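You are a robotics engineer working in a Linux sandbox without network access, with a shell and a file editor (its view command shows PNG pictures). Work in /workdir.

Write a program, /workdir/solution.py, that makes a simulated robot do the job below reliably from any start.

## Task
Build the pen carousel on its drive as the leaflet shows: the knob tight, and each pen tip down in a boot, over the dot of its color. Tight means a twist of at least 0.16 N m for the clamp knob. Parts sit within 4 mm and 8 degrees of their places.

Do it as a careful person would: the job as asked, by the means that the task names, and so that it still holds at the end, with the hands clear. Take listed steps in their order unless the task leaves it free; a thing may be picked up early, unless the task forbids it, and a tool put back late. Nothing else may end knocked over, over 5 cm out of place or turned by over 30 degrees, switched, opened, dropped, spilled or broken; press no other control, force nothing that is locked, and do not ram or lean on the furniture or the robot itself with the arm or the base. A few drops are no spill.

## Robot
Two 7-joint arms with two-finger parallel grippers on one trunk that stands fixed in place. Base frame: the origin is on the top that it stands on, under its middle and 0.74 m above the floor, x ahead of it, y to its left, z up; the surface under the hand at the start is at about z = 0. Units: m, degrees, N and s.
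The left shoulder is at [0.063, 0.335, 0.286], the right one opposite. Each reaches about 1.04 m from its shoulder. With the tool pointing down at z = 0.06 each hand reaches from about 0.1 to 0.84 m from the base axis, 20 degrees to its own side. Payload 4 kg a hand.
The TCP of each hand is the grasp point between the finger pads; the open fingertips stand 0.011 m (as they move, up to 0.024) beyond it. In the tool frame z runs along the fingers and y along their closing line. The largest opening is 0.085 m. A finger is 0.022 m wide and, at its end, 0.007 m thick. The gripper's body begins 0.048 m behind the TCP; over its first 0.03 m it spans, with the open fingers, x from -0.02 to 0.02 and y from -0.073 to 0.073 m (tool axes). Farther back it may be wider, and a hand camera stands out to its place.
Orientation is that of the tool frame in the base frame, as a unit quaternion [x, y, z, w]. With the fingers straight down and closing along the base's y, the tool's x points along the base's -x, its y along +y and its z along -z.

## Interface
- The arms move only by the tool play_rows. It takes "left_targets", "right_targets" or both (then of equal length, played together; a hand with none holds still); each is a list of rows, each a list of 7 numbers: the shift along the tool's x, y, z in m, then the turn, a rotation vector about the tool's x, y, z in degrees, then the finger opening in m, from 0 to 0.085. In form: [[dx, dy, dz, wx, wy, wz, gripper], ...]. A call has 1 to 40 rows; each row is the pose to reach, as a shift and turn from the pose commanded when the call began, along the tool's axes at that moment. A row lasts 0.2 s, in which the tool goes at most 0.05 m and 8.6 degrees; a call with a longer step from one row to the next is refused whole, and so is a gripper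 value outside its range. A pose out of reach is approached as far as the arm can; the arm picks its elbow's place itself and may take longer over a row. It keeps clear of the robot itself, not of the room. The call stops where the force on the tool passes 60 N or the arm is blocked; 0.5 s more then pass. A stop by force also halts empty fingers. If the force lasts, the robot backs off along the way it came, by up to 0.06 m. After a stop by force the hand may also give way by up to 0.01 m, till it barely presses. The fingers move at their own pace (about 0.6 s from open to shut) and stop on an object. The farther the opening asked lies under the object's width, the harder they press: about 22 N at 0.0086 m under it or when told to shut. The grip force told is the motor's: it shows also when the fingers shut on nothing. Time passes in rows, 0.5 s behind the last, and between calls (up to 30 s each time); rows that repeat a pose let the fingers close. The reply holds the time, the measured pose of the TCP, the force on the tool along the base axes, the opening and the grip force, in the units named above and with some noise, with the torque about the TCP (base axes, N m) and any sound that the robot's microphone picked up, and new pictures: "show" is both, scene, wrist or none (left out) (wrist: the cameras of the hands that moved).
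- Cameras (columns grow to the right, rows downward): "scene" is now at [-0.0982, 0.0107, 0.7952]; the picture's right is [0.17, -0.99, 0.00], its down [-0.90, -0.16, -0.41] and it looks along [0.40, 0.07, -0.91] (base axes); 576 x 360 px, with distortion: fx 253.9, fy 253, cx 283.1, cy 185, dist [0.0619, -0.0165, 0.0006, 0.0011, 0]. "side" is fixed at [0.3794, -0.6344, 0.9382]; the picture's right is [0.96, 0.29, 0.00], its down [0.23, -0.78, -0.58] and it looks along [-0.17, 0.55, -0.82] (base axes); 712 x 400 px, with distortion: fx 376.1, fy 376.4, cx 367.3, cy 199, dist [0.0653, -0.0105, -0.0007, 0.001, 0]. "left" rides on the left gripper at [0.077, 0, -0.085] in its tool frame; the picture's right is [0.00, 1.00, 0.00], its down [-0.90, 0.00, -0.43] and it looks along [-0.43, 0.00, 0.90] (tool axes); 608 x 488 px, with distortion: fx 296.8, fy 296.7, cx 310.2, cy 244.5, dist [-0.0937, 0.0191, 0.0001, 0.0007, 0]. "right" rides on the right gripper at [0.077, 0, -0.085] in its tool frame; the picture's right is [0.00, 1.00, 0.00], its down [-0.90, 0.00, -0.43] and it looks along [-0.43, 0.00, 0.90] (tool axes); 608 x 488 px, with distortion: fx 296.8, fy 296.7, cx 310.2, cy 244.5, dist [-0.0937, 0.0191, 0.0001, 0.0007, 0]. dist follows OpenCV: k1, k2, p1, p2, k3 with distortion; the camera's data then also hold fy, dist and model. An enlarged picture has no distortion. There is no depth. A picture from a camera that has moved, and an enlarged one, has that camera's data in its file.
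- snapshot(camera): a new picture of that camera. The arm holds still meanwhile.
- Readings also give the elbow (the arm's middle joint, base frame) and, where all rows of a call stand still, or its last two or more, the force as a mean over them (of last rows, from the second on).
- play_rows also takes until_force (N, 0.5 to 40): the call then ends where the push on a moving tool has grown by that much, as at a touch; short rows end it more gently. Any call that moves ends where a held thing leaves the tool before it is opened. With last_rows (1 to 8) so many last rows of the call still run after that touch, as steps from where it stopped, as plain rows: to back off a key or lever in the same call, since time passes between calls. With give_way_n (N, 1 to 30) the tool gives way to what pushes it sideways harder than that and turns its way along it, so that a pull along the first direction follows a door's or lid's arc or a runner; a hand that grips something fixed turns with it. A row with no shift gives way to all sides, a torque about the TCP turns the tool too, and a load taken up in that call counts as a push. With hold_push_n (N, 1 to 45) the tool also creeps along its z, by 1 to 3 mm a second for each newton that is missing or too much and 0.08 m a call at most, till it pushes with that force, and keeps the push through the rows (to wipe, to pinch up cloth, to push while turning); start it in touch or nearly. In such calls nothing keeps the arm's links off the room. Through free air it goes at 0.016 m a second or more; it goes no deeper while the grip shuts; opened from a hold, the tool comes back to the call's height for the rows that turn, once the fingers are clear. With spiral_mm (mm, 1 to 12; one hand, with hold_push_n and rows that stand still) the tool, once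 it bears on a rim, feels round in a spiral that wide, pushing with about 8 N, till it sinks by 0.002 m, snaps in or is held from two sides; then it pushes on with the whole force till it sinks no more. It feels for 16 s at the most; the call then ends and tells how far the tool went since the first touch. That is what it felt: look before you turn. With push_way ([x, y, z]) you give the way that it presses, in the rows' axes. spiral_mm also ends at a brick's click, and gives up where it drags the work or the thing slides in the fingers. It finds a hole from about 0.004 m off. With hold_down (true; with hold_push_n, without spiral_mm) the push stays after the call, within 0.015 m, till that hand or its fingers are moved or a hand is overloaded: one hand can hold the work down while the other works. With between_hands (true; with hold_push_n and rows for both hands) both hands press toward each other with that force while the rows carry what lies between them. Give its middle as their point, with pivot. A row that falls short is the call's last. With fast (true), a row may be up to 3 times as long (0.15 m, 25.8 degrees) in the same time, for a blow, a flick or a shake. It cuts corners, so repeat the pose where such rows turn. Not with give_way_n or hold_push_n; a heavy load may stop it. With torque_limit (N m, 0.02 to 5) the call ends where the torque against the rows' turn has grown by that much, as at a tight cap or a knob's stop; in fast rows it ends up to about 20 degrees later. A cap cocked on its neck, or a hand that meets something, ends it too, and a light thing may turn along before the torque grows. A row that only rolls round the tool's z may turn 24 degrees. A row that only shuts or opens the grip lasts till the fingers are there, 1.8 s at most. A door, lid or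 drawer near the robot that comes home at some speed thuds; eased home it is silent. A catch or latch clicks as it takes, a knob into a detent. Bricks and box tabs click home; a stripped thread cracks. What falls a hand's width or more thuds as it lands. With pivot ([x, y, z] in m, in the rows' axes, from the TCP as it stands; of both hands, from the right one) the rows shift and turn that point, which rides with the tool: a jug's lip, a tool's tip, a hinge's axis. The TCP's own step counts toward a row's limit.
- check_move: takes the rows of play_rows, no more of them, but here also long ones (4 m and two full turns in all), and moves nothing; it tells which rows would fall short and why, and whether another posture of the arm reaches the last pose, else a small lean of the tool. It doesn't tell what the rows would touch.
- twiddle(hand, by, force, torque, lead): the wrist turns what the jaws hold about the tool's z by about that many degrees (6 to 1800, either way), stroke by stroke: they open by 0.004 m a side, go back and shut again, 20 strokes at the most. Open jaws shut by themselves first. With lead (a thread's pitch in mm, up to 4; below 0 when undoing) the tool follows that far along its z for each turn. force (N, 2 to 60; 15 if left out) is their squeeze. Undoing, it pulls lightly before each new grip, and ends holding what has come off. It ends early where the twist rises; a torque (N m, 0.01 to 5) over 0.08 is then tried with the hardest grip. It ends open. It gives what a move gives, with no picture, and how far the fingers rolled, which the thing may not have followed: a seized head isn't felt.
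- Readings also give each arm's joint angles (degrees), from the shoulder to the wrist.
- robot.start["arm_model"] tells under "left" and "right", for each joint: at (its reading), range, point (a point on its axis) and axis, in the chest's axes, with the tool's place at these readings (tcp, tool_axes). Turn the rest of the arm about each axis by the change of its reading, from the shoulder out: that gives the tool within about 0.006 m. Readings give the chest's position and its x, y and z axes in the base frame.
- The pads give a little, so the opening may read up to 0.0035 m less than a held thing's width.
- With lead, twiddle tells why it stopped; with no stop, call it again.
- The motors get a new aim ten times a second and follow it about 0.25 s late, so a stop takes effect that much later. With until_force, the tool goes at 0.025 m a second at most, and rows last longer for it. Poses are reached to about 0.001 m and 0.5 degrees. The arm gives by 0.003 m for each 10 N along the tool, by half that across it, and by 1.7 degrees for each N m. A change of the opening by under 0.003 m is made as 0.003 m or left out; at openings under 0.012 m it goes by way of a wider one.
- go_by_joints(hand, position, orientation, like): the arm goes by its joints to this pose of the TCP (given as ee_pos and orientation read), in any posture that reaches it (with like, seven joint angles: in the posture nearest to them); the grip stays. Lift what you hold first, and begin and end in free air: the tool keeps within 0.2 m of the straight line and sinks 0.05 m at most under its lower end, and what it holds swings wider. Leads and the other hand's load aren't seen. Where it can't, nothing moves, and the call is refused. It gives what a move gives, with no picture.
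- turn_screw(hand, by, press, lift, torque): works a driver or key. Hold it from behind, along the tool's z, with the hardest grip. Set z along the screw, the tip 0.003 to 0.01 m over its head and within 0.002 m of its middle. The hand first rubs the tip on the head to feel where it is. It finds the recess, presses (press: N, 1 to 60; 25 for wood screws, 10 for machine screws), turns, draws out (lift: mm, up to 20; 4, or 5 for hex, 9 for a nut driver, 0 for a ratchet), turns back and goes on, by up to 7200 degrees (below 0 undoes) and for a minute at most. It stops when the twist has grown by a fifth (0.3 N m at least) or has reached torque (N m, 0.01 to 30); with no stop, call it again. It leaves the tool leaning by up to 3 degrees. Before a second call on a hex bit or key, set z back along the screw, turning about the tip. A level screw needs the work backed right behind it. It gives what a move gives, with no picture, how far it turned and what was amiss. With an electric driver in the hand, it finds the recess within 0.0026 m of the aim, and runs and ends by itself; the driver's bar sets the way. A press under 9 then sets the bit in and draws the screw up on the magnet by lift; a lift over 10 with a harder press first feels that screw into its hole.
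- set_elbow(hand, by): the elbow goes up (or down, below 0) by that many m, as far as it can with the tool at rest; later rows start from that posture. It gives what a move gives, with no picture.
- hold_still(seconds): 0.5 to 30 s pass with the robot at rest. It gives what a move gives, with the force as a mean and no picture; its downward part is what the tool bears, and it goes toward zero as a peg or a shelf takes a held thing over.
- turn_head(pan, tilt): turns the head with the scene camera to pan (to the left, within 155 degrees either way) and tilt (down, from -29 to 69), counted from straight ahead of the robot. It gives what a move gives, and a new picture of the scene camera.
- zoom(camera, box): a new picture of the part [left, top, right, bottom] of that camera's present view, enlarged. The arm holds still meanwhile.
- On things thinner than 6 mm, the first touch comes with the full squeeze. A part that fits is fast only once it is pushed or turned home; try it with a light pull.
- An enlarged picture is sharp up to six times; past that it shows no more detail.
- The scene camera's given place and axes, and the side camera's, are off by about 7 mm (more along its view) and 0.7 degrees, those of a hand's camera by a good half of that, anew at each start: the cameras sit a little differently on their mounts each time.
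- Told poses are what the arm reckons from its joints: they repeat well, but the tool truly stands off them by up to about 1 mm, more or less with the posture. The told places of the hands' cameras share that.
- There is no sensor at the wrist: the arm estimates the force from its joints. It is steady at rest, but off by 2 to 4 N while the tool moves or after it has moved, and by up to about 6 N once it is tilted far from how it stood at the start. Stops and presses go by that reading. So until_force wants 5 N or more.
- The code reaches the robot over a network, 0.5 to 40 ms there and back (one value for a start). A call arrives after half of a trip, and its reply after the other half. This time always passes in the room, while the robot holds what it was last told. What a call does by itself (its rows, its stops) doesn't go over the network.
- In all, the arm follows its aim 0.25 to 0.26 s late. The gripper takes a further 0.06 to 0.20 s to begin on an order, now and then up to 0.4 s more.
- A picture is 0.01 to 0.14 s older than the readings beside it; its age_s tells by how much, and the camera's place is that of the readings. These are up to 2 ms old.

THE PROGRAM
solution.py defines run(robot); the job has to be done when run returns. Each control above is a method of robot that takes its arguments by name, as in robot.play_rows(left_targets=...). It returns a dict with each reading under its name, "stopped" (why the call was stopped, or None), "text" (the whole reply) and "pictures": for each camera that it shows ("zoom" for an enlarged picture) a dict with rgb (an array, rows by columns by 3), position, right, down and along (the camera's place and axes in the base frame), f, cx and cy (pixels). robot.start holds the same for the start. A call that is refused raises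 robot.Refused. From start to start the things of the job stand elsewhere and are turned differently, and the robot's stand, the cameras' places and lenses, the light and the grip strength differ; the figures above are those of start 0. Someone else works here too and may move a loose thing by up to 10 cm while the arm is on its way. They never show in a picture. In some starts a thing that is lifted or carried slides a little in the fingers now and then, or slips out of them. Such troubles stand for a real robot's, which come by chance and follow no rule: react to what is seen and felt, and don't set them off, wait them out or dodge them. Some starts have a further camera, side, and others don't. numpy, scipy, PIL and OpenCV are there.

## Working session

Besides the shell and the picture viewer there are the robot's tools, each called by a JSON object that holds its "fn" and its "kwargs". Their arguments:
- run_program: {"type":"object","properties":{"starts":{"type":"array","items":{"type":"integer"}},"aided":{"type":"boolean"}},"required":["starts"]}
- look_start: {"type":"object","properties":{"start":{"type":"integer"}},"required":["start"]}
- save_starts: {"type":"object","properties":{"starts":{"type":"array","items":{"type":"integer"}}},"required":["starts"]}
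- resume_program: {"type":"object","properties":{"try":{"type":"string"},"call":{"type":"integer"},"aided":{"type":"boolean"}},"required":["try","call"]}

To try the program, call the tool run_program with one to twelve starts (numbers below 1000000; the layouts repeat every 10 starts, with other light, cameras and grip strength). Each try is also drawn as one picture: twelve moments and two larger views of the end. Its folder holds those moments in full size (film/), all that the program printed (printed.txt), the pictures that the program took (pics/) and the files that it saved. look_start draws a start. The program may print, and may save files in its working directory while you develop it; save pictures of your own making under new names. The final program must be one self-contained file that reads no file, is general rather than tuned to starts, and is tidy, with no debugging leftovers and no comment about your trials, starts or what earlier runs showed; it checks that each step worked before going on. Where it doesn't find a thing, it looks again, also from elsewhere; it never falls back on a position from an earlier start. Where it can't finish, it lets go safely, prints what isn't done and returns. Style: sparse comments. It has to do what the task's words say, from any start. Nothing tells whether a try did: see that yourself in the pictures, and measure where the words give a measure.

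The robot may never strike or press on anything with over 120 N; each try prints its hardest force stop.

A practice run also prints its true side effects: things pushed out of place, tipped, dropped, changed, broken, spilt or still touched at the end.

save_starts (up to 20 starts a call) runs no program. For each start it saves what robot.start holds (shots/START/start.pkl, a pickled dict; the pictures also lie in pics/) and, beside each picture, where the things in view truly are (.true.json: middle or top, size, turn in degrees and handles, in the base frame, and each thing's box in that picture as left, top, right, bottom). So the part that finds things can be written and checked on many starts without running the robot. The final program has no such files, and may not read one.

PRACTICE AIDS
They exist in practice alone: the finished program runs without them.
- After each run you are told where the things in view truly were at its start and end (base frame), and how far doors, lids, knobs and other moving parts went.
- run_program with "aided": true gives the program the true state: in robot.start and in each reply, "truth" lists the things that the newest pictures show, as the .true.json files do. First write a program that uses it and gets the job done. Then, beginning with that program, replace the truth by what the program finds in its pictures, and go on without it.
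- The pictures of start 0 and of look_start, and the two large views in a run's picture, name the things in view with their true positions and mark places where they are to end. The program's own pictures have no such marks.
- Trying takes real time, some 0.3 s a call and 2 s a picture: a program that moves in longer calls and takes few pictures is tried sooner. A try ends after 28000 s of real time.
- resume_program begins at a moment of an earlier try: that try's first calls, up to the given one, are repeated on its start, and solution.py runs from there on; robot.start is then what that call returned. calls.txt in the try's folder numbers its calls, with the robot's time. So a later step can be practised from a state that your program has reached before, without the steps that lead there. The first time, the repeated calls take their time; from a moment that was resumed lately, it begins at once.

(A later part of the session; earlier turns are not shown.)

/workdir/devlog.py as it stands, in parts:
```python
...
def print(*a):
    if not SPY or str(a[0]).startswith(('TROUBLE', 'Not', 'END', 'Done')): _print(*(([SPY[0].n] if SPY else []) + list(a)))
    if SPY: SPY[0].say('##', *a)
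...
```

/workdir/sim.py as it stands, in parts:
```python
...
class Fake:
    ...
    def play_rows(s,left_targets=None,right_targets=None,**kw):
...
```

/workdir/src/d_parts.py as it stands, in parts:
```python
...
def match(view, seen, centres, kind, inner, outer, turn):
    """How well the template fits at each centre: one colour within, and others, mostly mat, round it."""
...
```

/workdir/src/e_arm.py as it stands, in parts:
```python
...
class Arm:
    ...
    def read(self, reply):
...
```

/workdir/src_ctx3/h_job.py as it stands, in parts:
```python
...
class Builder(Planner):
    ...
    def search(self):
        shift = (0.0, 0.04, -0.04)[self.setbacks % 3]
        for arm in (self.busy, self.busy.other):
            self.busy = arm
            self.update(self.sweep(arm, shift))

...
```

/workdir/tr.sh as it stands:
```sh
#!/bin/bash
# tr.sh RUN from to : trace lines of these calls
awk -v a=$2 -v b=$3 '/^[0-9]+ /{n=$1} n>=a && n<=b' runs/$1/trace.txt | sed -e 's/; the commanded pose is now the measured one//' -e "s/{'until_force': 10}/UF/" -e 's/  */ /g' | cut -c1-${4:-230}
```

View /workdir/runs/015_start52/film.png

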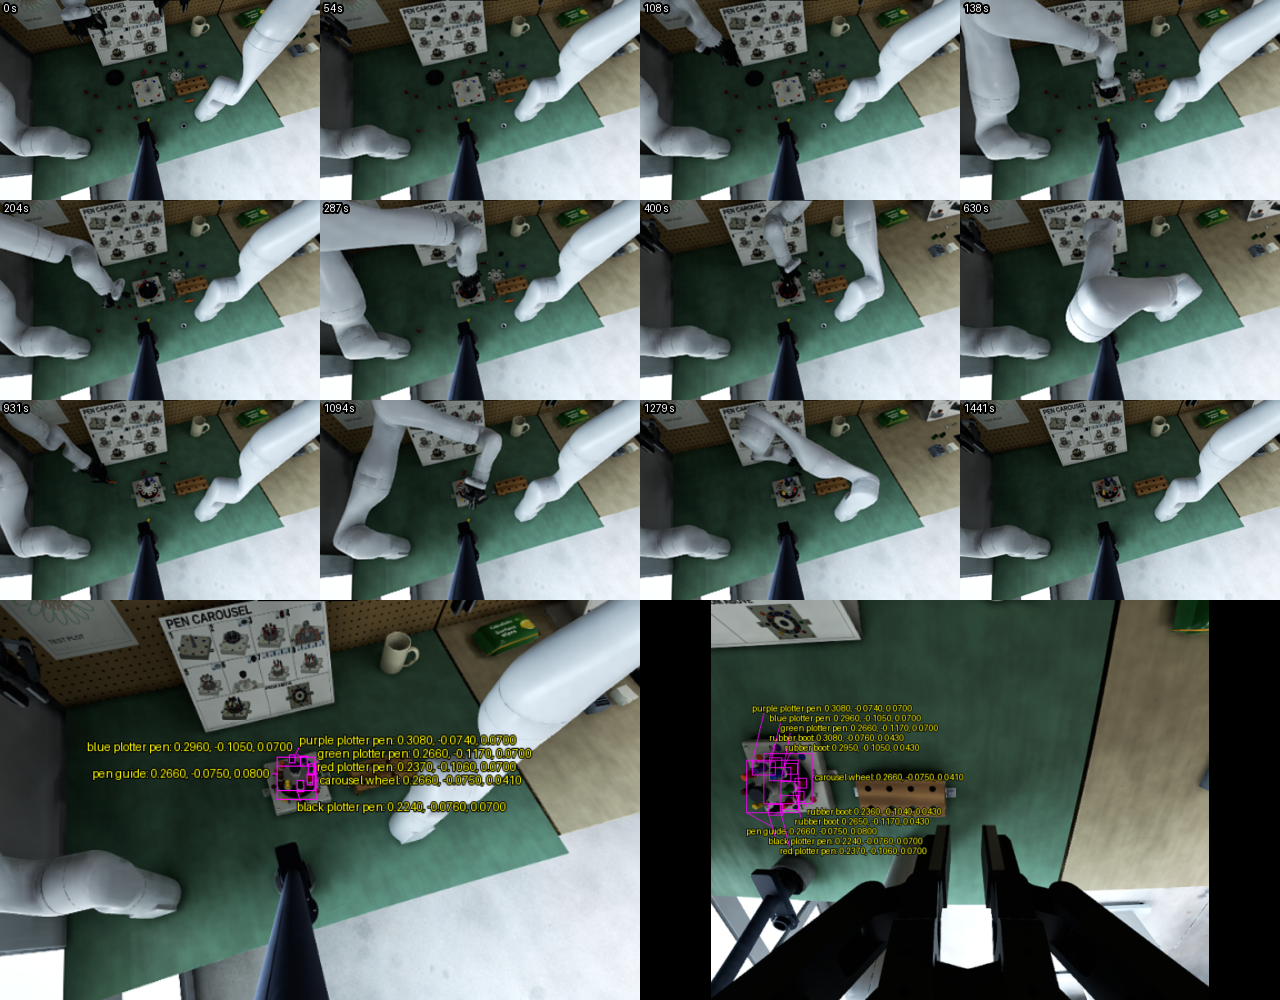

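```bash
cd /workdir && cat > g1.py <<'E'
import re,sys
for run in sys.argv[2:]:
    T=open(f'runs/{run}/trace.txt').read().split('\n'); print(run)
    for i,l in enumerate(T):
        if l.startswith('## take '+sys.argv[1]):
            out=[]; 
            for m in T[i+1:i+22]:
                if m.startswith('## take'): break
                g=re.search(r' w ([\d.]+) ([\d.]+)',m)
                if g and len(out)<6: out.append('%.1f/%.0f'%(float(g[1])*1e3,float(g[2])))
                if m.startswith('## TROUBLE'): out.append(m[10:50]); break
                if m.startswith('##    confirm'): out.append('OK '+m[18:]); break
            n=re.match(r'\d+',T[i+1])[0]
            print(' ',n,re.sub(' +',' ',l[13:]),'|',' '.join(out[2:]))
E
python g1.py boot 015_start58 015_start50 015_start52 015_start55 | cut -c1-190
```

```text
015_start58
  57 None left cost 1.6 [0.2873 0.2943 0.0093] 0.016 0.028 -15 | 11.6/26 12.2/0  stopped in row 3 (left hand): the held 
  72 None left cost 1.6 [0.2863 0.2952 0.0093] 0.016 0.028 -14 | 14.3/5  the fingers didn't get the boot
  79 None left cost 1.6 [0.2862 0.2952 0.0093] 0.016 0.028 -13 | 12.9/9 11.6/0  stopped in row 4 (left hand): the held 
  94 None left cost 1.7 [0.2859 0.2958 0.0094] 0.016 0.028 -14 | 11.6/0  the fingers didn't get the boot
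  111 None left cost 1.7 [0.286 0.3644 0.0096] 0.016 0.028 14 | 13.3/6 13.3/7 13.3/6 13.3/6 OK  [ 0.1437 -0.4605  0.    ] 0.97
  127 None left cost 1.4 [0.5468 0.1609 0.0093] 0.016 0.028 0 | 11.6/25 11.9/0  stopped in row 3 (left hand): the held 
  145 None left cost 1.6 [0.546 0.1615 0.0093] 0.016 0.028 -2 | 13.6/5 13.6/5 13.6/5 13.6/5 OK  [0.8751 0.8412 0.    ] 0.48
  169 1 left cost 1.1 [ 0.3461 -0.0444 0.0442] 0.016 0.028 -12 | 12.2/1  the fingers didn't get the boot
  187 None left cost 1.1 [0.2494 0.1419 0.0093] 0.016 0.028 0 | 11.2/26  the fingers didn't get the boot
  194 None left cost 1.1 [0.2494 0.1427 0.0093] 0.016 0.028 0 | 13.3/7 13.3/7 13.3/6 13.3/7 OK  [-0.0394 -0.1439  0.    ] 0.97
  211 None right cost 1.0 [0.0916 0.1252 0.0093] 0.016 0.028 0 | 15.0/8  the fingers didn't get the boot
  218 None right cost 0.8 [ 0.182 -0.0473 0.0093] 0.016 0.028 0 | 13.6/4  the fingers didn't get the boot
  225 None right cost 0.8 [ 0.1818 -0.048 0.0093] 0.016 0.028 0 | 13.9/5  the fingers didn't get the boot
  233 None left cost 0.7 [ 0.1814 -0.0474 0.0093] 0.016 0.028 0 | 13.6/5 13.6/5 13.6/4 13.6/5 OK  [-0.0954 -0.1368  0.    ] 0.96
  250 None right cost 1.0 [0.0914 0.1254 0.0093] 0.016 0.028 0 | 11.2/25  the fingers didn't get the boot
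  257 None right cost 0.8 [0.3954 0.0486 0.0093] 0.016 0.028 0 | 11.2/25  the fingers didn't get the boot
  264 None right cost 0.8 [0.3953 0.048 0.0093] 0.016 0.028 0 | 12.9/8 11.6/0  stopped in row 4 (right hand): the held
  279 None right cost 0.9 [0.3955 0.0471 0.0101] 0.016 0.028 2 | 12.9/15 11.6/0  stopped in row 3 (right hand): the held
  295 None right cost 0.8 [0.394 0.047 0.0099] 0.016 0.028 -1 | 12.9/10 11.9/0  stopped in row 4 (right hand): the held
  310 None right cost 0.9 [0.3947 0.0466 0.0099] 0.016 0.028 2 | 11.6/27 11.6/0  stopped in row 3 (right hand): the held
  326 None right cost 0.8 [0.3934 0.0463 0.0102] 0.016 0.028 -1 | 11.2/26  the fingers didn't get the boot
  333 None right cost 0.8 [0.3928 0.0459 0.0102] 0.016 0.028 -1 | 13.9/7  the fingers didn't get the boot
  340 None right cost 0.9 [0.3931 0.0463 0.0102] 0.016 0.028 -1 | 13.3/9 11.6/0  stopped in row 3 (right hand): the held
  355 None right cost 0.9 [0.3932 0.0462 0.01 ] 0.016 0.028 1 | 12.9/8 11.6/0  stopped in row 4 (right hand): the held
  371 None right cost 0.9 [0.3925 0.0468 0.01 ] 0.016 0.028 -1 | 12.2/13 12.2/0  stopped in row 3 (right hand): the held
  386 None right cost 0.9 [0.3928 0.046 0.0101] 0.016 0.028 2 | 13.3/7 11.6/0  stopped in row 4 (right hand): the held
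  402 None right cost 1.0 [0.3918 0.046 0.0098] 0.016 0.028 0 | 12.9/14 11.6/0  stopped in row 3 (right hand): the held
  417 None right cost 0.9 [0.3912 0.0445 0.0106] 0.016 0.028 0 | 12.9/17 12.2/0  stopped in row 4 (right hand): the held
  433 None right cost 0.9 [0.3916 0.0458 0.0098] 0.016 0.028 0 | 13.6/5 13.6/5 13.6/6 13.6/6 OK  [0.2167 0.5891 0.    ] 0.56
  448 None right cost 0.8 [0.2965 0.0738 0.0093] 0.016 0.028 0 | 12.9/21 11.6/0  stopped in row 4 (right hand): the held
  463 None right cost 0.9 [0.2969 0.0744 0.0099] 0.016 0.028 1 | 12.2/16 11.6/0  stopped in row 3 (right hand): the held
  480 None right cost 0.8 [0.2963 0.0749 0.0098] 0.016 0.028 -1 | 13.3/6 13.3/6 13.3/7 13.3/6 OK  [0.2545 0.1497 0.    ] 0.95
  495 None right cost 1.0 [0.0914 0.1251 0.0093] 0.016 0.028 0 | 12.9/13 11.6/0  stopped in row 3 (right hand): the held
  510 None right cost 2.0 [0.1503 0.2269 0.0093] 0.016 0.028 -15 | 12.9/8 12.2/0  stopped in row 4 (right hand): the held
  526 None right cost 2.2 [0.15 0.2271 0.0096] 0.016 0.028 14 | 14.3/8  the fingers didn't get the boot
  533 None right cost 2.2 [0.1498 0.2272 0.0096] 0.016 0.028 14 | 12.9/8 11.9/0  stopped in row 4 (right hand): the held
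  550 None right cost 5.4 [0.0987 0.1386 0.0085] 0.016 0.028 0 | 12.9/8 11.6/0  stopped in row 3 (right hand): the held
  565 None right cost 5.5 [0.0981 0.1401 0.0084] 0.018699999999999998 0.030699999999999998 0 | 15.6/7  the fingers didn't get the boot
  572 None right cost 5.8 [0.0992 0.1391 0.0084] 0.018699999999999998 0.030699999999999998 -15 | 13.9/30  the fingers didn't get the boot
  579 None right cost 6.0 [0.0982 0.1382 0.0084] 0.018699999999999998 0.030699999999999998 -15 | 16.3/7  the fingers didn't get the boot
015_start50
  58 None left cost 1.5 [0.2589 0.2812 0.0093] 0.016 0.028 -15 | 13.6/5 13.6/5 13.6/5 13.6/5 OK  [-0.6913 -0.3607  0.    ] 0.91
  73 None left cost 1.6 [0.2774 0.2213 0.0093] 0.016 0.028 -15 | 12.0/0  the fingers didn't get the boot
  90 None left cost 1.8 [0.2438 0.2881 0.0097] 0.016 0.028 -14 | 13.1/5 13.6/6 10.8/0  stopped (left hand): the held thing lef
  108 None right cost 1.0 [0.2036 0.1698 0.0093] 0.016 0.028 0 | 13.6/6 13.6/5 13.6/5 13.6/5 OK  [ 0.2203 -0.185   0.    ] 0.92
  123 None right cost 0.8 [ 0.3907 -0.1077 0.0093] 0.016 0.028 0 | 20.7/1  the fingers didn't get the boot
  177 None right cost 1.8 [ 0.5027 -0.0448 0.0093] 0.016 0.028 15 | 13.6/5 13.6/6 13.6/6 13.6/6 OK  [-0.1465  0.1745  0.    ] 0.93
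  192 None right cost 1.0 [0.3621 0.1413 0.0093] 0.016 0.028 0 | 13.6/4 13.6/5 13.6/5 13.6/5 OK  [ 0.0093 -0.5391  0.    ] 0.93
  207 None right cost 1.1 [0.0878 0.1435 0.0093] 0.016 0.028 0 | 13.1/6 13.1/5 13.1/6 13.1/5 OK  [ 0.7828 -0.204   0.    ] 0.92
  223 None right cost 2.2 [0.2045 0.3319 0.0093] 0.016 0.028 0 | 13.1/7 13.6/5 13.6/5 13.6/4 OK  [-0.3168  0.2919  0.    ] 0.94
  240 None left cost 5.8 [0.332 0.2828 0.0096] 0.016 0.028 -46 | 13.6/6 13.6/6 10.8/0  stopped (left hand): the held thing lef
  256 None left cost 5.2 [0.3299 0.3033 0.0082] 0.016 0.028 0 | 13.1/5 13.1/6 13.1/5 13.1/4
  267 None left cost 5.0 [0.4502 0.2692 0.0079] 0.016 0.028 0 | 12.9/13 15.6/0  stopped in row 5 (left hand): the held 
  284 None left cost 5.0 [0.4488 0.2691 0.0082] 0.016 0.028 0 | 13.6/4 13.6/4 13.6/4 13.6/4
  295 None left cost 5.0 [0.45 0.2997 0.0079] 0.016 0.028 0 | 13.1/6 13.1/5 13.1/5 13.1/6
  306 None left cost 5.0 [0.4499 0.2996 0.0079] 0.016 0.028 0 | 13.1/6 13.1/5 13.1/6 13.1/5
  317 None left cost 5.0 [0.4502 0.3297 0.0079] 0.016 0.028 0 | 12.9/13 11.5/0  stopped in row 5 (left hand): the held 
  332 None left cost 0.9 [0.4052 0.324 0.0095] 0.016 0.028 1 | 13.6/5 13.6/4 13.6/4 13.6/5 OK  [-0.0076 -0.3023  0.    ] 0.92
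  351 2 left cost 1.8 [0.3156 0.0655 0.0428] 0.016 0.028 0 | 13.1/6 13.1/6 13.1/6 13.1/6
  362 2 left cost 1.8 [0.4497 0.2102 0.0094] 0.016 0.028 0 | 12.9/11 12.0/0  stopped in row 5 (left hand): the held 
  378 2 left cost 1.6 [0.4478 0.2108 0.0094] 0.016 0.028 0 | 16.1/0  the fingers didn't get the boot
  397 2 left cost 1.8 [0.4464 0.2104 0.0097] 0.016 0.028 -14 | 13.6/6 13.6/5 13.6/6 13.6/6 OK  [ 0.008  -0.2444  0.    ] 0.9
  414 2 left cost 1.8 [0.3146 0.065 0.0428] 0.016 0.023 -15 | 12.4/0  the fingers didn't get the boot
  431 2 left cost 2.5 [0.2963 0.0706 0.0426] 0.016 0.028 0 | 13.6/2  the fingers didn't get the boot
  439 2 right cost 2.5 [0.2955 0.0708 0.0426] 0.016 0.028 0 | 13.6/5 13.6/5 13.6/5 13.6/5 OK  [1.0368 0.288  0.    ] 0.9
  454 2 right cost 1.7 [0.3145 0.0656 0.0428] 0.016 0.023 -15 | 13.1/6 12.0/0  stopped in row 5 (right hand): the held
  469 2 right cost 2.1 [0.3165 0.0667 0.0457] 0.016 0.028 0 | 13.6/5 13.6/4 13.6/5 13.6/5
  491 2 right cost 1.7 [ 0.4462 -0.4516 0.0094] 0.016 0.028 -15 | 13.1/6 13.1/6 13.1/5 13.1/6 OK  [0.0626 0.1079 0.    ] 0.9
  507 2 right cost 1.8 [0.3132 0.065 0.0428] 0.016 0.02 0 | 13.6/6 13.1/5 13.1/5 13.1/5
  519 2 right cost 1.4 [ 0.45 -0.4521 0.0094] 0.016 0.028 0 | 13.1/5 13.1/5 13.1/5 13.1/5
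  540 2 right cost 1.8 [0.3131 0.065 0.0428] 0.016 0.02 0 | 13.1/7 11.5/0  stopped in row 5 (right hand): the held
  555 2 right cost 1.4 [0.3138 0.0652 0.043 ] 0.016 0.023 -1 | 13.6/6 13.6/5 13.6/6 13.6/6
  567 2 right cost 1.5 [ 0.4502 -0.4501 0.0094] 0.016 0.028 0 | 13.6/5 13.6/5 13.6/5 13.6/6 OK  [0.4961 0.1641 0.    ] 0.91
  583 2 right cost 1.9 [0.3136 0.0651 0.0428] 0.016 0.023 -15 | 12.9/11 11.5/0  stopped in row 4 (right hand): the held
  598 2 right cost 1.7 [0.3141 0.0653 0.0429] 0.016 0.023 14 | 13.6/6 13.6/6 13.6/5 13.6/5
  610 2 right cost 1.5 [ 0.4492 -0.4521 0.0094] 0.016 0.028 0 | 13.1/7 13.6/4 13.6/5 13.6/4 OK  [0.5352 0.1636 0.    ] 0.9
  626 2 right cost 1.7 [0.314 0.0657 0.0428] 0.016 0.023 -15 | 11.5/21  the fingers didn't get the boot
  633 2 right cost 2.1 [0.3143 0.0652 0.0428] 0.016 0.02 0 | 13.1/6 13.1/6 13.1/6 13.1/5
015_start52
  73 None left cost 0.8 [0.3629 0.2688 0.0093] 0.016 0.028 0 | 13.4/5 13.4/5 13.4/5 13.4/6 OK  [ 0.3827 -0.6624  0.    ] 0.96
  88 None left cost 1.0 [0.321 0.2185 0.0093] 0.016 0.028 0 | 13.1/8  the fingers didn't get the boot
  95 None left cost 1.0 [0.3213 0.2176 0.0093] 0.016 0.028 0 | 12.5/12 13.4/4 13.4/4 13.4/4 OK  [-0.0076  0.2736  0.    ] 0.98
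  110 None left cost 1.0 [0.2162 0.1064 0.0093] 0.016 0.028 0 | 14.1/5  the fingers didn't get the boot
  117 None left cost 1.0 [0.2154 0.1066 0.0093] 0.016 0.028 0 | 13.1/6 13.1/6 13.1/6 13.1/5
  130 None left cost 0.8 [0.3278 0.1197 0.0094] 0.016 0.028 0 | 13.4/6 13.4/5 13.4/5 13.4/5 OK  [0.1963 0.0684 0.    ] 0.97
  145 None left cost 0.8 [0.21 0.0476 0.0093] 0.016 0.028 0 | 13.1/7 13.4/4 13.4/4 13.4/4 OK  [0.1294 0.3881 0.    ] 0.97
  160 None left cost 1.0 [0.1313 0.0311 0.0093] 0.016 0.028 0 | 13.4/5 13.4/5 13.4/5 13.4/5 OK  [3.3316 1.2644 0.    ] 0.93
  183 4 left cost 2.4 [ 0.2252 -0.075 0.0453] 0.016 0.028 5 | 13.4/5 13.4/5 13.4/5 13.4/4 OK  [ 1.2358 -0.4739  0.    ] 0.96
  199 None left cost 1.8 [ 0.4658 -0.1387 0.0093] 0.016 0.028 -15 | 13.4/5 13.4/5 13.4/5 13.4/5 OK  [-0.3784 -0.0993  0.    ] 0.95
  214 None left cost 1.1 [ 0.1859 -0.1858 0.0093] 0.016 0.028 0 | 13.1/5 13.1/5 13.1/5 13.1/6 OK  [-0.317   0.3227  0.    ] 0.95
  231 None right cost 2.2 [0.1195 0.2308 0.0093] 0.016 0.028 15 | 13.1/6 13.4/6 13.4/5 13.4/5 OK  [-0.4436 -0.2359  0.    ] 0.95
015_start55
  58 None left cost 0.8 [0.2937 0.1107 0.0093] 0.016 0.028 0 | 13.5/5 13.5/5 13.5/5 13.5/5 OK  [-0.2878  0.5409  0.    ] 0.95
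  73 None left cost 0.7 [0.3874 0.0971 0.0093] 0.016 0.028 0 | 13.5/4 13.5/5 13.5/5 13.5/5 OK  [ 0.1212 -0.0151  0.    ] 0.95
  88 None left cost 0.8 [0.4599 0.0896 0.0093] 0.016 0.028 0 | 10.6/25  the fingers didn't get the boot
  95 None left cost 1.0 [0.4597 0.09 0.0093] 0.016 0.028 0 | 13.5/4 13.5/4 13.5/4 13.5/5 OK  [ 0.1312 -0.3793  0.    ] 0.96
  110 None left cost 0.8 [0.1688 0.0037 0.0093] 0.016 0.028 0 | 13.5/4 13.5/4 13.5/4 13.5/4 OK  [0.3513 0.2331 0.    ] 0.98
  127 None right cost 1.9 [0.1497 0.2229 0.0093] 0.016 0.028 15 | 12.5/15 13.2/5 13.2/6 13.2/5 OK  [ 0.5218 -0.1871  0.    ] 0.93
  143 None right cost 0.9 [ 0.4352 -0.0393 0.0093] 0.016 0.028 0 | 13.5/5 13.5/4 13.5/4 13.5/4 OK  [-0.115  -0.0578  0.    ] 0.9
  160 None right cost 1.9 [ 0.5227 -0.0392 0.0093] 0.016 0.028 -15 | 13.5/7 11.6/0  stopped in row 3 (right hand): the held
  206 None left cost 1.0 [0.4532 0.0018 0.0093] 0.016 0.028 0 | 12.9/7 13.2/5 13.2/6 13.2/5 OK  [-0.4381 -0.0729  0.    ] 0.95
```

```bash
cd /workdir && ./tr.sh 015_start58 70 97 220; echo; ./tr.sh 015_start58 186 232 220 | grep -v zoom; ./tr.sh 015_start50 122 130 220
```

```text
70 go_b l 143+4.1 [0.3029 0.3166 0.1169] q [-10 18 -1 131 -14 42 -27] F [0.8, -0.9, 0.4] w 0.0122 0.1 
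71 zoom l [217, 153, 399, 299] # 26
## track boot [-0.039 -0.1906 0. ] 0.97 open 0.51
## take boot None left cost 1.6 [0.2863 0.2952 0.0093] 0.016 0.028 -14
72 play l 145+1.7 [0.2902 0.3012 0.0695] q [ -9 25 -4 136 -18 30 -25] F [-0.6, -0.2, 0.0] w 0.0286 0.1 (2, [-8.4, 0.9, 51.0, 28.0]) 
73 play l 147+2.1 [0.2902 0.3007 0.0349] q [-11 32 -6 138 -20 21 -22] F [-1.8, 0.5, -0.5] w 0.0286 0.0 (8, [8.3, -0.8, 34.0, 28.0]) UF 
74 play l 149+1.7 [0.2907 0.3008 0.0352] q [-11 32 -6 138 -20 21 -22] F [-1.6, 0.1, -1.1] w 0.0143 5.3 (1, [0.0, 0.0, 0.0, 12.0]) stopped in row 1 (left hand): the held thing left the tool
## TROUBLE the fingers didn't get the boot
75 play l 150+0.9 [0.2907 0.3008 0.0352] q [-11 32 -6 138 -20 21 -22] F [-1.6, 0.0, -1.1] w 0.0201 0.1 (1, [0.0, 0.0, 0.0, 20.3]) 
76 play l 152+1.9 [0.2904 0.3009 0.1607] q [ -7 10 -1 130 -13 51 -32] F [-0.1, -0.6, -1.7] w 0.0201 0.0 (7, [-29.8, 2.6, -121.2, 20.3]) 
77 go_b l 155+3.2 [0.3117 0.2895 0.1175] q [ 9 21 -1 125 2 48 1] F [-0.8, 1.3, -0.5] w 0.0201 0.0 
78 zoom l [217, 152, 399, 298] # 27
## track boot [-0.1678 0.0488 0. ] 0.94 open 0.51
## take boot None left cost 1.6 [0.2862 0.2952 0.0093] 0.016 0.028 -13
79 play l 156+1.6 [0.2923 0.2946 0.0695] q [ 9 27 -1 131 2 36 0] F [-1.2, -1.1, 0.1] w 0.0279 0.1 (2, [-8.2, -0.3, 51.0, 28.0]) 
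80 play l 159+2.1 [0.2919 0.2948 0.0349] q [ 9 33 0 133 3 28 0] F [-0.5, -1.2, -0.2] w 0.0279 0.0 (8, [8.0, 0.3, 34.1, 28.0]) UF 
81 play l 160+0.9 [0.2922 0.2947 0.0351] q [ 10 32 0 133 3 28 0] F [-0.9, -1.1, -1.0] w 0.0129 9.3 (1, [0.0, 0.0, 0.0, 12.0]) 
82 play l 161+1.1 [0.2922 0.2945 0.0813] q [ 9 24 -1 131 2 37 0] F [-1.4, -0.2, -1.8] w 0.0116 0.1 (5, [-16.1, -0.6, -68.1, 12.0]) stopped in row 4 (left hand): the held thing left the tool
## TROUBLE stopped in row 4 (left hand): the held thing left the tool
83 play l 162+1.3 [0.2925 0.2944 0.1599] q [ 9 13 -1 125 2 55 1] F [-1.1, -0.7, -0.7] w 0.0116 0.1 (4, [-17.5, -0.8, -76.7, 12.0]) 
84 go_b l 164+1.7 [0.2873 0.2959 0.28 ] q [ 7 -9 -1 120 0 69 1] F [-1.4, -0.5, 0.4] w 0.0116 0.1 
85 zoom l [124, 0, 484, 290] # 28
86 go_b l 168+3.9 [0.2781 0.3368 0.1646] q [-24 3 0 137 -21 45 -61] F [-0.8, -1.0, 0.2] w 0.0116 0.1 
87 zoom l [198, 113, 422, 293] # 29
88 go_b l 171+3.5 [0.3266 0.2985 0.1648] q [ 3 18 -2 118 -2 60 -7] F [-2.2, 0.3, -0.4] w 0.0116 0.1 
89 zoom l [197, 115, 420, 294] # 30
90 go_b l 175+4.1 [0.266 0.2593 0.1643] q [ 35 3 -5 138 21 45 61] F [0.6, -0.2, 0.9] w 0.0116 0.1 
91 zoom l [197, 115, 421, 294] # 31
## hunt boot None [0.2843 0.2955 0.01 ] 3
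## locate boot [0.2863 0.296 0.0094] [-0.03 -0. 1. ] support 0.97 colour 1.00 open 1.79
92 go_b l 179+4.0 [0.2983 0.2718 0.1174] q [ 25 19 0 130 13 44 24] F [-1.5, -0.1, 0.8] w 0.0116 0.1 
93 zoom l [217, 152, 398, 298] # 32
## track boot [-0.3359 -0.1738 0. ] 0.99 open 0.52
## take boot None left cost 1.7 [0.2859 0.2958 0.0094] 0.016 0.028 -14
94 play l 181+1.5 [0.2891 0.2909 0.0694] q [ 24 25 2 135 17 31 22] F [-0.1, 0.3, 0.0] w 0.0275 0.1 (2, [-8.8, -0.5, 51.1, 28.0]) 
95 play l 183+2.1 [0.289 0.2906 0.0349] q [ 26 32 4 137 20 23 19] F [-0.9, 0.8, 0.1] w 0.0275 0.1 (8, [8.7, 0.9, 33.9, 28.0]) UF 
96 play l 184+0.9 [0.289 0.2906 0.0349] q [ 26 32 4 137 20 23 19] F [-0.8, 0.8, 0.2] w 0.0116 0.1 (1, [0.0, 0.0, 0.0, 12.0]) 
## TROUBLE the fingers didn't get the boot
97 play l 186+1.9 [0.2883 0.2907 0.1601] q [ 21 11 -1 129 13 52 28] F [-0.8, -0.5, -1.4] w 0.0116 0.1 (7, [-31.1, -2.7, -121.1, 12.0]) 

## track boot [0.5132 0.2652 0. ] 0.98 open 0.80
## take boot None left cost 1.1 [0.2494 0.1419 0.0093] 0.016 0.028 0
187 play l 348+1.5 [0.2498 0.1422 0.0704] q [ 12 29 -43 136 45 28 73] F [0.3, -0.2, 1.6] w 0.0279 0.2 (2, [-0.6, 0.1, 50.0, 28.0]) 
188 play l 350+2.2 [0.2502 0.1426 0.0351] q [ 21 34 -31 139 56 20 63] F [0.6, -0.5, 1.3] w 0.0279 0.1 (8, [0.0, 0.0, 35.0, 28.0]) UF 
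189 play l 351+1.1 [0.2503 0.1424 0.035 ] q [ 21 34 -31 139 56 20 63] F [0.4, 0.2, 0.7] w 0.0112 26.3 (1, [0.0, 0.0, 0.0, 12.0]) 
## TROUBLE the fingers didn't get the boot
190 play l 352+0.9 [0.2502 0.1424 0.035 ] q [ 21 34 -31 138 56 20 63] F [0.2, -0.2, 0.6] w 0.0173 0.1 (1, [0.0, 0.0, 0.0, 17.2]) 
191 play l 354+1.9 [0.2503 0.1423 0.1599] q [ -8 18 -64 129 23 46 94] F [0.1, -0.6, -1.3] w 0.0173 0.0 (7, [0.0, -0.3, -124.4, 17.2]) 
192 go_b l 359+5.0 [0.2502 0.1427 0.1206] q [ 0 23 -56 133 32 38 115] F [-1.5, -1.3, 2.6] w 0.0173 0.1 
## track boot [-0.0575 0.7778 0. ] 0.98 open 0.80
## take boot None left cost 1.1 [0.2494 0.1427 0.0093] 0.016 0.028 0
194 play l 360+1.5 [0.2499 0.143 0.0703] q [ 12 30 -43 137 45 28 103] F [0.0, -0.3, 1.2] w 0.0286 0.1 (2, [0.3, 0.7, 50.0, 28.0]) 
195 play l 363+2.1 [0.2496 0.1433 0.0358] q [ 20 34 -32 139 56 21 93] F [0.4, -1.4, 1.5] w 0.0286 0.1 (8, [0.0, 0.0, 35.0, 28.0]) UF 
196 play l 364+1.2 [0.2495 0.1432 0.0358] q [ 20 34 -32 139 56 21 93] F [0.4, -1.3, 1.6] w 0.0133 6.7 (1, [0.0, 0.0, 0.0, 12.0]) 
197 play l 365+1.5 [0.2499 0.1436 0.1057] q [ 3 25 -53 134 36 36 112] F [-0.6, -1.2, -1.1] w 0.0133 6.6 (5, [0.0, 0.0, -70.0, 12.0]) 
198 go_b l 369+3.8 [ 0.3462 -0.0452 0.1612] q [51 30 -2 94 1 55 51] F [-1.2, 0.3, -0.7] w 0.0133 6.1 
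## load boot [-0.1093 0.0108 -0.0793] 0.60 [-0. -0.8077 -0. ] 0.59
## carrier [-0.4112 -0.1315] 0.3 0.81
201 play l 370+0.8 [ 0.346 -0.045 0.1611] q [51 30 -2 94 1 55 51] F [-1.2, 0.3, -0.6] w 0.0133 6.6 (1, [0.2, -0.0, 0.0, 12.0]) 
202 play l 374+4.3 [ 0.3453 -0.0455 0.07 ] q [ 51 39 -2 100 2 42 50] F [0.9, -1.0, 0.6] w 0.0133 6.7 (19, [-0.2, 0.0, 90.7, 12.0]) UF 
## seat Seat(kind='boot', dot=1) fall 0.7 cost 0.6 [-0.3364 -0.0216 -0.0499]
203 play l 375+1.0 [ 0.3453 -0.0456 0.0699] q [ 51 39 -2 100 2 42 50] F [1.0, -1.0, 0.6] w 0.0207 0.0 (1, [0.0, 0.0, 0.0, 21.0]) 
204 play l 376+1.1 [ 0.346 -0.0457 0.1057] q [51 35 -3 98 2 47 50] F [0.2, -0.9, -1.0] w 0.0207 0.1 (3, [0.1, -0.0, -35.0, 21.0]) 
205 play l 377+0.9 [ 0.3457 -0.0449 0.1552] q [51 31 -2 95 1 54 51] F [-1.1, -1.4, 0.2] w 0.0207 0.1 (2, [-0.1, 0.0, -50.0, 21.0]) 
## confirm boot [-0.0394 -0.1439 0. ] 0.97
207 go_b l 384+6.4 [0.3608 0.331 0.3999] q [ 6 -2 6 92 0 91 0] F [0.1, -0.2, 0.8] w 0.0207 0.1 
208 go_b r 385+1.7 [ 0.2904 -0.3074 0.481 ] q [ 5 -10 0 83 0 106 17] F [3.1, 0.2, -2.0] w 0.0853 0.1 
209 go_b r 389+3.4 [0.0915 0.1239 0.1209] q [ 52 46 -56 99 43 60 -34] F [2.7, -1.4, -0.9] w 0.0853 0.0 
## track boot [-0.3461 1.1246 0. ] 0.97 open 0.81
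## take boot None right cost 1.0 [0.0916 0.1252 0.0093] 0.016 0.028 0
211 play r 391+2.2 [0.0913 0.125 0.0707] q [ 55 49 -51 102 48 53 -38] F [1.5, -0.1, -0.7] w 0.0286 0.1 (2, [1.1, -0.3, 50.0, 28.0]) 
212 play r 393+2.1 [0.0915 0.1253 0.0355] q [ 57 52 -48 103 51 49 -40] F [0.5, -0.5, 0.0] w 0.0286 0.0 (8, [0.0, 0.0, 35.0, 28.0]) UF 
213 play r 395+1.6 [0.0916 0.1253 0.0358] q [ 56 52 -48 103 51 49 -40] F [0.4, -0.4, 0.4] w 0.015 8.5 (1, [0.0, 0.0, 0.0, 12.0]) stopped in row 1 (right hand): the held thing left the tool
## TROUBLE the fingers didn't get the boot
214 play r 396+0.9 [0.0916 0.1252 0.0358] q [ 56 52 -48 103 51 49 -40] F [0.2, -0.6, -0.2] w 0.0211 0.0 (1, [0.0, 0.0, 0.0, 21.0]) 
215 play r 397+1.9 [0.0921 0.1248 0.1602] q [ 51 42 -58 96 39 64 -30] F [1.4, 1.1, -2.2] w 0.0211 0.0 (7, [0.3, -0.4, -124.2, 21.0]) 
216 go_b r 402+4.6 [ 0.1812 -0.0476 0.1205] q [ 65 18 -1 127 0 35 -82] F [-0.5, 0.9, -0.7] w 0.0211 0.1 
## track boot [0.6304 0.2621 0. ] 0.99 open 0.81
## take boot None right cost 0.8 [ 0.182 -0.0473 0.0093] 0.016 0.028 0
218 play r 404+1.5 [ 0.1817 -0.0477 0.0709] q [ 66 25 -1 130 1 24 -82] F [1.0, -0.4, -0.4] w 0.0286 0.1 (2, [0.5, -0.4, 50.0, 28.0]) 
219 play r 406+2.1 [ 0.1824 -0.0473 0.0357] q [ 66 31 -1 132 1 17 -82] F [1.7, 1.1, 1.4] w 0.0286 0.1 (8, [0.0, 0.0, 35.0, 28.0]) UF 
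220 play r 408+2.0 [ 0.1824 -0.0473 0.0356] q [ 66 31 -1 132 1 17 -82] F [1.7, 1.5, 1.4] w 0.0136 4.5 (1, [0.0, 0.0, 0.0, 12.0]) stopped in row 1 (right hand): the held thing left the tool
## TROUBLE the fingers didn't get the boot
221 play r 409+1.1 [ 0.1823 -0.0475 0.0356] q [ 66 31 -1 132 1 17 -82] F [1.4, 1.0, 1.1] w 0.019 0.0 (1, [0.0, 0.0, 0.0, 19.6]) 
222 play r 411+1.9 [ 0.1816 -0.048 0.1604] q [ 66 12 -1 124 0 44 -81] F [2.2, -0.4, -0.4] w 0.019 0.0 (7, [-0.5, 0.5, -124.4, 19.6]) 
223 go_b r 414+3.2 [ 0.182 -0.0477 0.1209] q [ 67 18 1 127 -1 36 -110] F [3.0, 0.0, 1.1] w 0.019 0.1 
## track boot [-0.2471 -0.7705 0. ] 0.99 open 0.80
## take boot None right cost 0.8 [ 0.1818 -0.048 0.0093] 0.016 0.028 0
225 play r 415+1.3 [ 0.1821 -0.048 0.0707] q [ 67 25 1 130 -1 25 -110] F [1.1, 0.1, 1.4] w 0.0286 0.1 (2, [0.4, 0.7, 50.0, 28.0]) 
226 play r 417+2.1 [ 0.1818 -0.0483 0.0358] q [ 66 31 0 132 -2 17 -109] F [1.1, 0.9, -0.1] w 0.0286 0.0 (8, [0.0, 0.0, 35.0, 28.0]) UF 
227 play r 420+2.3 [ 0.1818 -0.0475 0.0361] q [ 67 31 1 132 -2 17 -109] F [2.5, 0.6, -1.6] w 0.0139 5.2 (1, [0.0, 0.0, 0.0, 12.0]) stopped in row 1 (right hand): the held thing left the tool
## TROUBLE the fingers didn't get the boot
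228 play r 420+0.9 [ 0.1818 -0.0475 0.0361] q [ 67 31 1 132 -2 17 -109] F [2.5, 0.6, -1.8] w 0.0204 0.1 (1, [0.0, 0.0, 0.0, 19.9]) 
229 play r 422+2.0 [ 0.1814 -0.0478 0.1607] q [ 68 12 2 124 -1 44 -110] F [1.4, 0.9, -4.3] w 0.0204 0.0 (7, [-0.4, 0.4, -123.9, 19.9]) 
230 go_b r 431+8.8 [ 0.3598 -0.4504 0.4002] q [-6 1 16 89 0 91 22] F [2.7, 1.0, -0.5] w 0.0204 0.1 
231 go_b l 435+3.6 [ 0.1824 -0.0476 0.12 ] q [ 71 26 -1 112 1 42 2] F [1.2, 0.1, 1.3] w 0.0207 0.0 
## track boot [-0.3977 0.5898 0. ] 0.97 open 0.80
## take boot None left cost 0.7 [ 0.1814 -0.0474 0.0093] 0.016 0.028 0
122 zoom r [220, 154, 399, 297] # 40
## track boot [-0.1381 -0.7391 0. ] 0.93 open 0.81
## take boot None right cost 0.8 [ 0.3907 -0.1077 0.0093] 0.016 0.028 0
123 play r 233+1.6 [ 0.3913 -0.1077 0.0709] q [ 34 32 0 114 0 34 56] F [-1.1, -0.9, 0.9] w 0.0281 0.1 (2, [-0.7, -0.1, 50.0, 28.0]) 
124 play r 235+2.1 [ 0.3906 -0.1078 0.0353] q [ 34 37 0 115 1 28 56] F [-0.3, -1.3, 0.2] w 0.0281 0.1 (8, [0.0, 0.0, 35.0, 28.0]) UF 
125 play r 237+1.7 [ 0.3906 -0.108 0.0354] q [ 34 37 0 115 1 28 56] F [-0.1, -1.3, 0.4] w 0.0207 0.8 (1, [0.0, 0.0, 0.0, 12.0]) 
## TROUBLE the fingers didn't get the boot
126 play r 237+0.6 [ 0.3902 -0.1076 0.0499] q [ 34 35 0 115 1 30 56] F [0.0, -0.6, -1.3] w 0.0136 3.8 (7, [-0.3, -0.1, -124.4, 12.0]) stopped in row 1 (right hand): the held thing left the tool
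127 go_b r 243+5.8 [ 0.3598 -0.4504 0.4003] q [-16 1 7 88 0 90 22] F [-0.8, -1.1, -1.1] w 0.0136 4.0 
128 go_b l 246+3.1 [ 0.3905 -0.106 0.1205] q [52 42 -2 80 2 58 6] F [-0.3, 1.2, 0.4] w 0.0108 0.0 
129 zoom l [218, 153, 402, 301] # 41
## track boot [0.203 0.1407 0. ] 0.08 open -0.79
## TROUBLE the boot isn't where it was
130 play l 247+1.0 [ 0.3901 -0.1058 0.1603] q [52 39 -2 77 2 63 6] F [-0.5, -0.3, -1.8] w 0.0108 0.0 (2, [0.1, 0.4, -39.4, 12.0]) 
```

```bash
cd /workdir && cp solution.py v/solution_015.py && cat > solution.py <<'E'
def run(robot):
    def rows(r):
        o=robot.play_rows(left_targets=r); return o
    def s(o): return '%.1f/%.0f%s'%(o['left_width']*1e3,o['left_finger_force'],'!' if o['stopped'] else '')
    for w in (0.0,0.006,0.009,0.0135,0.0145,0.0,0.0135,0.008,0.014,0.0):
        out=[s(rows([[0,0,0,0,0,0,w]]))]
        for _ in range(2): out.append(s(rows([[0,0,0,0,0,0,w]]*2)))
        out.append('up '+s(rows([[0,0,-.002*k,0,0,0,w] for k in (1,2)])))
        out.append(s(rows([[0,0,0,0,0,0,w]]*3)))
        out.append('down '+s(rows([[0,0,.002*k,0,0,0,w] for k in (1,2)])))
        out.append('open '+s(rows([[0,0,0,0,0,0,.028]])))
        print(w,*out)
E
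grep -n "play l" runs/015_start58/trace.txt | sed -n 1,3p; sed -n 185,190p runs/015_start58/calls.txt
```

```text
46:42 play l 97+1.8 [0.3921 0.1955 0.07  ] q [ 23  29   1 122  -1  30 -98] F [-0.9, -0.3, -1.0] w 0.0401 0.0 (2, [1.2, 0.5, 50.0, 40.0])  
47:43 play l 99+1.9 [0.3925 0.1953 0.0345] q [ 23  34   1 123  -2  23 -97] F [-0.2, -1.0, 0.5] w 0.0401 0.2 (7, [0.0, 0.0, 35.0, 40.0]) {'until_force': 10} 
48:44 play l 101+1.6 [0.3923 0.1954 0.0356] q [ 23  34   1 123  -2  23 -97] F [0.2, -1.1, 0.1] w 0.0279 31.4 (1, [0.0, 0.0, 0.0, 20.0])  
185 346.4 s go_by_joints
186 346.4 s zoom
187 347.9 s play_rows
188 350.1 s play_rows
189 351.2 s play_rows
190 352.1 s play_rows
```

{"fn": "resume_program", "kwargs": {"try": "015_start58", "call": 58, "aided": true}}

```text
start 58: the program ran to its end; ended at 192 s after 70 calls; force stops 0; side effects: none; picture: runs/016_start58/film.png
truly, at the start (base frame, m): carousel wheel middle [0.392, 0.195, 0.012], turned 167.0 degrees; rubber boot middle [0.25, 0.142, 0.01], turned -13.0 degrees; rubber boot middle [0.287, 0.295, 0.01], turned -151.0 degrees; rubber boot middle [0.151, 0.227, 0.01], turned 110.0 degrees; rubber boot middle [0.092, 0.125, 0.01], turned -53.0 degrees; rubber boot middle [0.182, -0.047, 0.01], turned 15.0 degrees; rubber boot middle [0.547, 0.161, 0.01], turned 64.0 degrees; rubber boot middle [0.395, 0.049, 0.01], turned 84.0 degrees; rubber boot middle [0.297, 0.074, 0.01], turned 3.0 degrees; spacer sleeve middle [0.525, 0.068, 0.009], turned -142.0 degrees; pen guide middle [0.404, -0.296, 0.01], turned 5.0 degrees; black plotter pen middle [0.25, -0.436, 0.008], turned 79.0 degrees; red plotter pen middle [0.161, -0.111, 0.008], turned -8.0 degrees; green plotter pen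 middle [0.421, -0.436, 0.008], turned 157.0 degrees; blue plotter pen middle [0.514, -0.277, 0.008], turned -176.0 degrees; purple plotter pen middle [0.097, -0.215, 0.008], turned 92.0 degrees
truly, at the end (base frame, m): carousel wheel middle [0.316, -0.075, 0.041], turned 90.0 degrees; rubber boot middle [0.25, 0.142, 0.01], turned -13.0 degrees; rubber boot middle [0.288, 0.296, 0.01], turned -153.0 degrees; rubber boot middle [0.151, 0.227, 0.01], turned 110.0 degrees; rubber boot middle [0.092, 0.125, 0.01], turned -53.0 degrees; rubber boot middle [0.182, -0.047, 0.01], turned 15.0 degrees; rubber boot middle [0.547, 0.161, 0.01], turned 64.0 degrees; rubber boot middle [0.395, 0.049, 0.01], turned 84.0 degrees; rubber boot middle [0.297, 0.074, 0.01], turned 3.0 degrees; spacer sleeve middle [0.525, 0.068, 0.009], turned -142.0 degrees; pen guide middle [0.404, -0.296, 0.01], turned 5.0 degrees; black plotter pen middle [0.25, -0.436, 0.008], turned 79.0 degrees; red plotter pen middle [0.161, -0.111, 0.008], turned -8.0 degrees; green plotter pen middle [0.421, -0.436, 0.008], turned 157.0 degrees; blue plotter pen middle [0.514, -0.277, 0.008], turned -176.0 degrees; purple plotter pen middle [0.097, -0.215, 0.008], turned 92.0 degrees
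0.0 10.9/32 10.9/32 10.9/32 up 10.9/32 10.9/32 down 10.9/32 open 27.5/0
0.006 11.6/20 11.6/20 11.6/20 up 11.6/20 11.6/20 down 11.6/21 open 28.6/0
0.009 11.9/14 11.9/14 11.9/14 up 11.9/14 11.9/15 down 11.9/15 open 27.9/0
0.0135 14.3/3 14.3/3 14.3/3 up 14.3/3 14.3/3 down 14.3/3 open 27.9/0
0.0145 15.3/0! 15.3/1 15.3/1 up 15.3/1 15.3/1 down 15.3/1 open 27.9/0
0.0 10.9/32 10.9/32 10.9/32 up 10.9/32 10.9/32 down 10.9/32 open 27.9/0
0.0135 13.9/4 13.9/4 13.9/4 up 13.9/4 13.9/4 down 13.9/4 open 27.5/0
0.008 11.6/18 11.6/18 11.6/18 up 11.6/18 11.6/18 down 11.6/18 open 27.5/0
0.014 15.0/2 15.0/2 15.0/2 up 15.0/2 15.0/2 down 15.0/2 open 28.6/0
0.0 10.9/32 10.9/32 10.9/31 up 10.9/32 10.9/32 down 10.9/32 open 27.5/0
```

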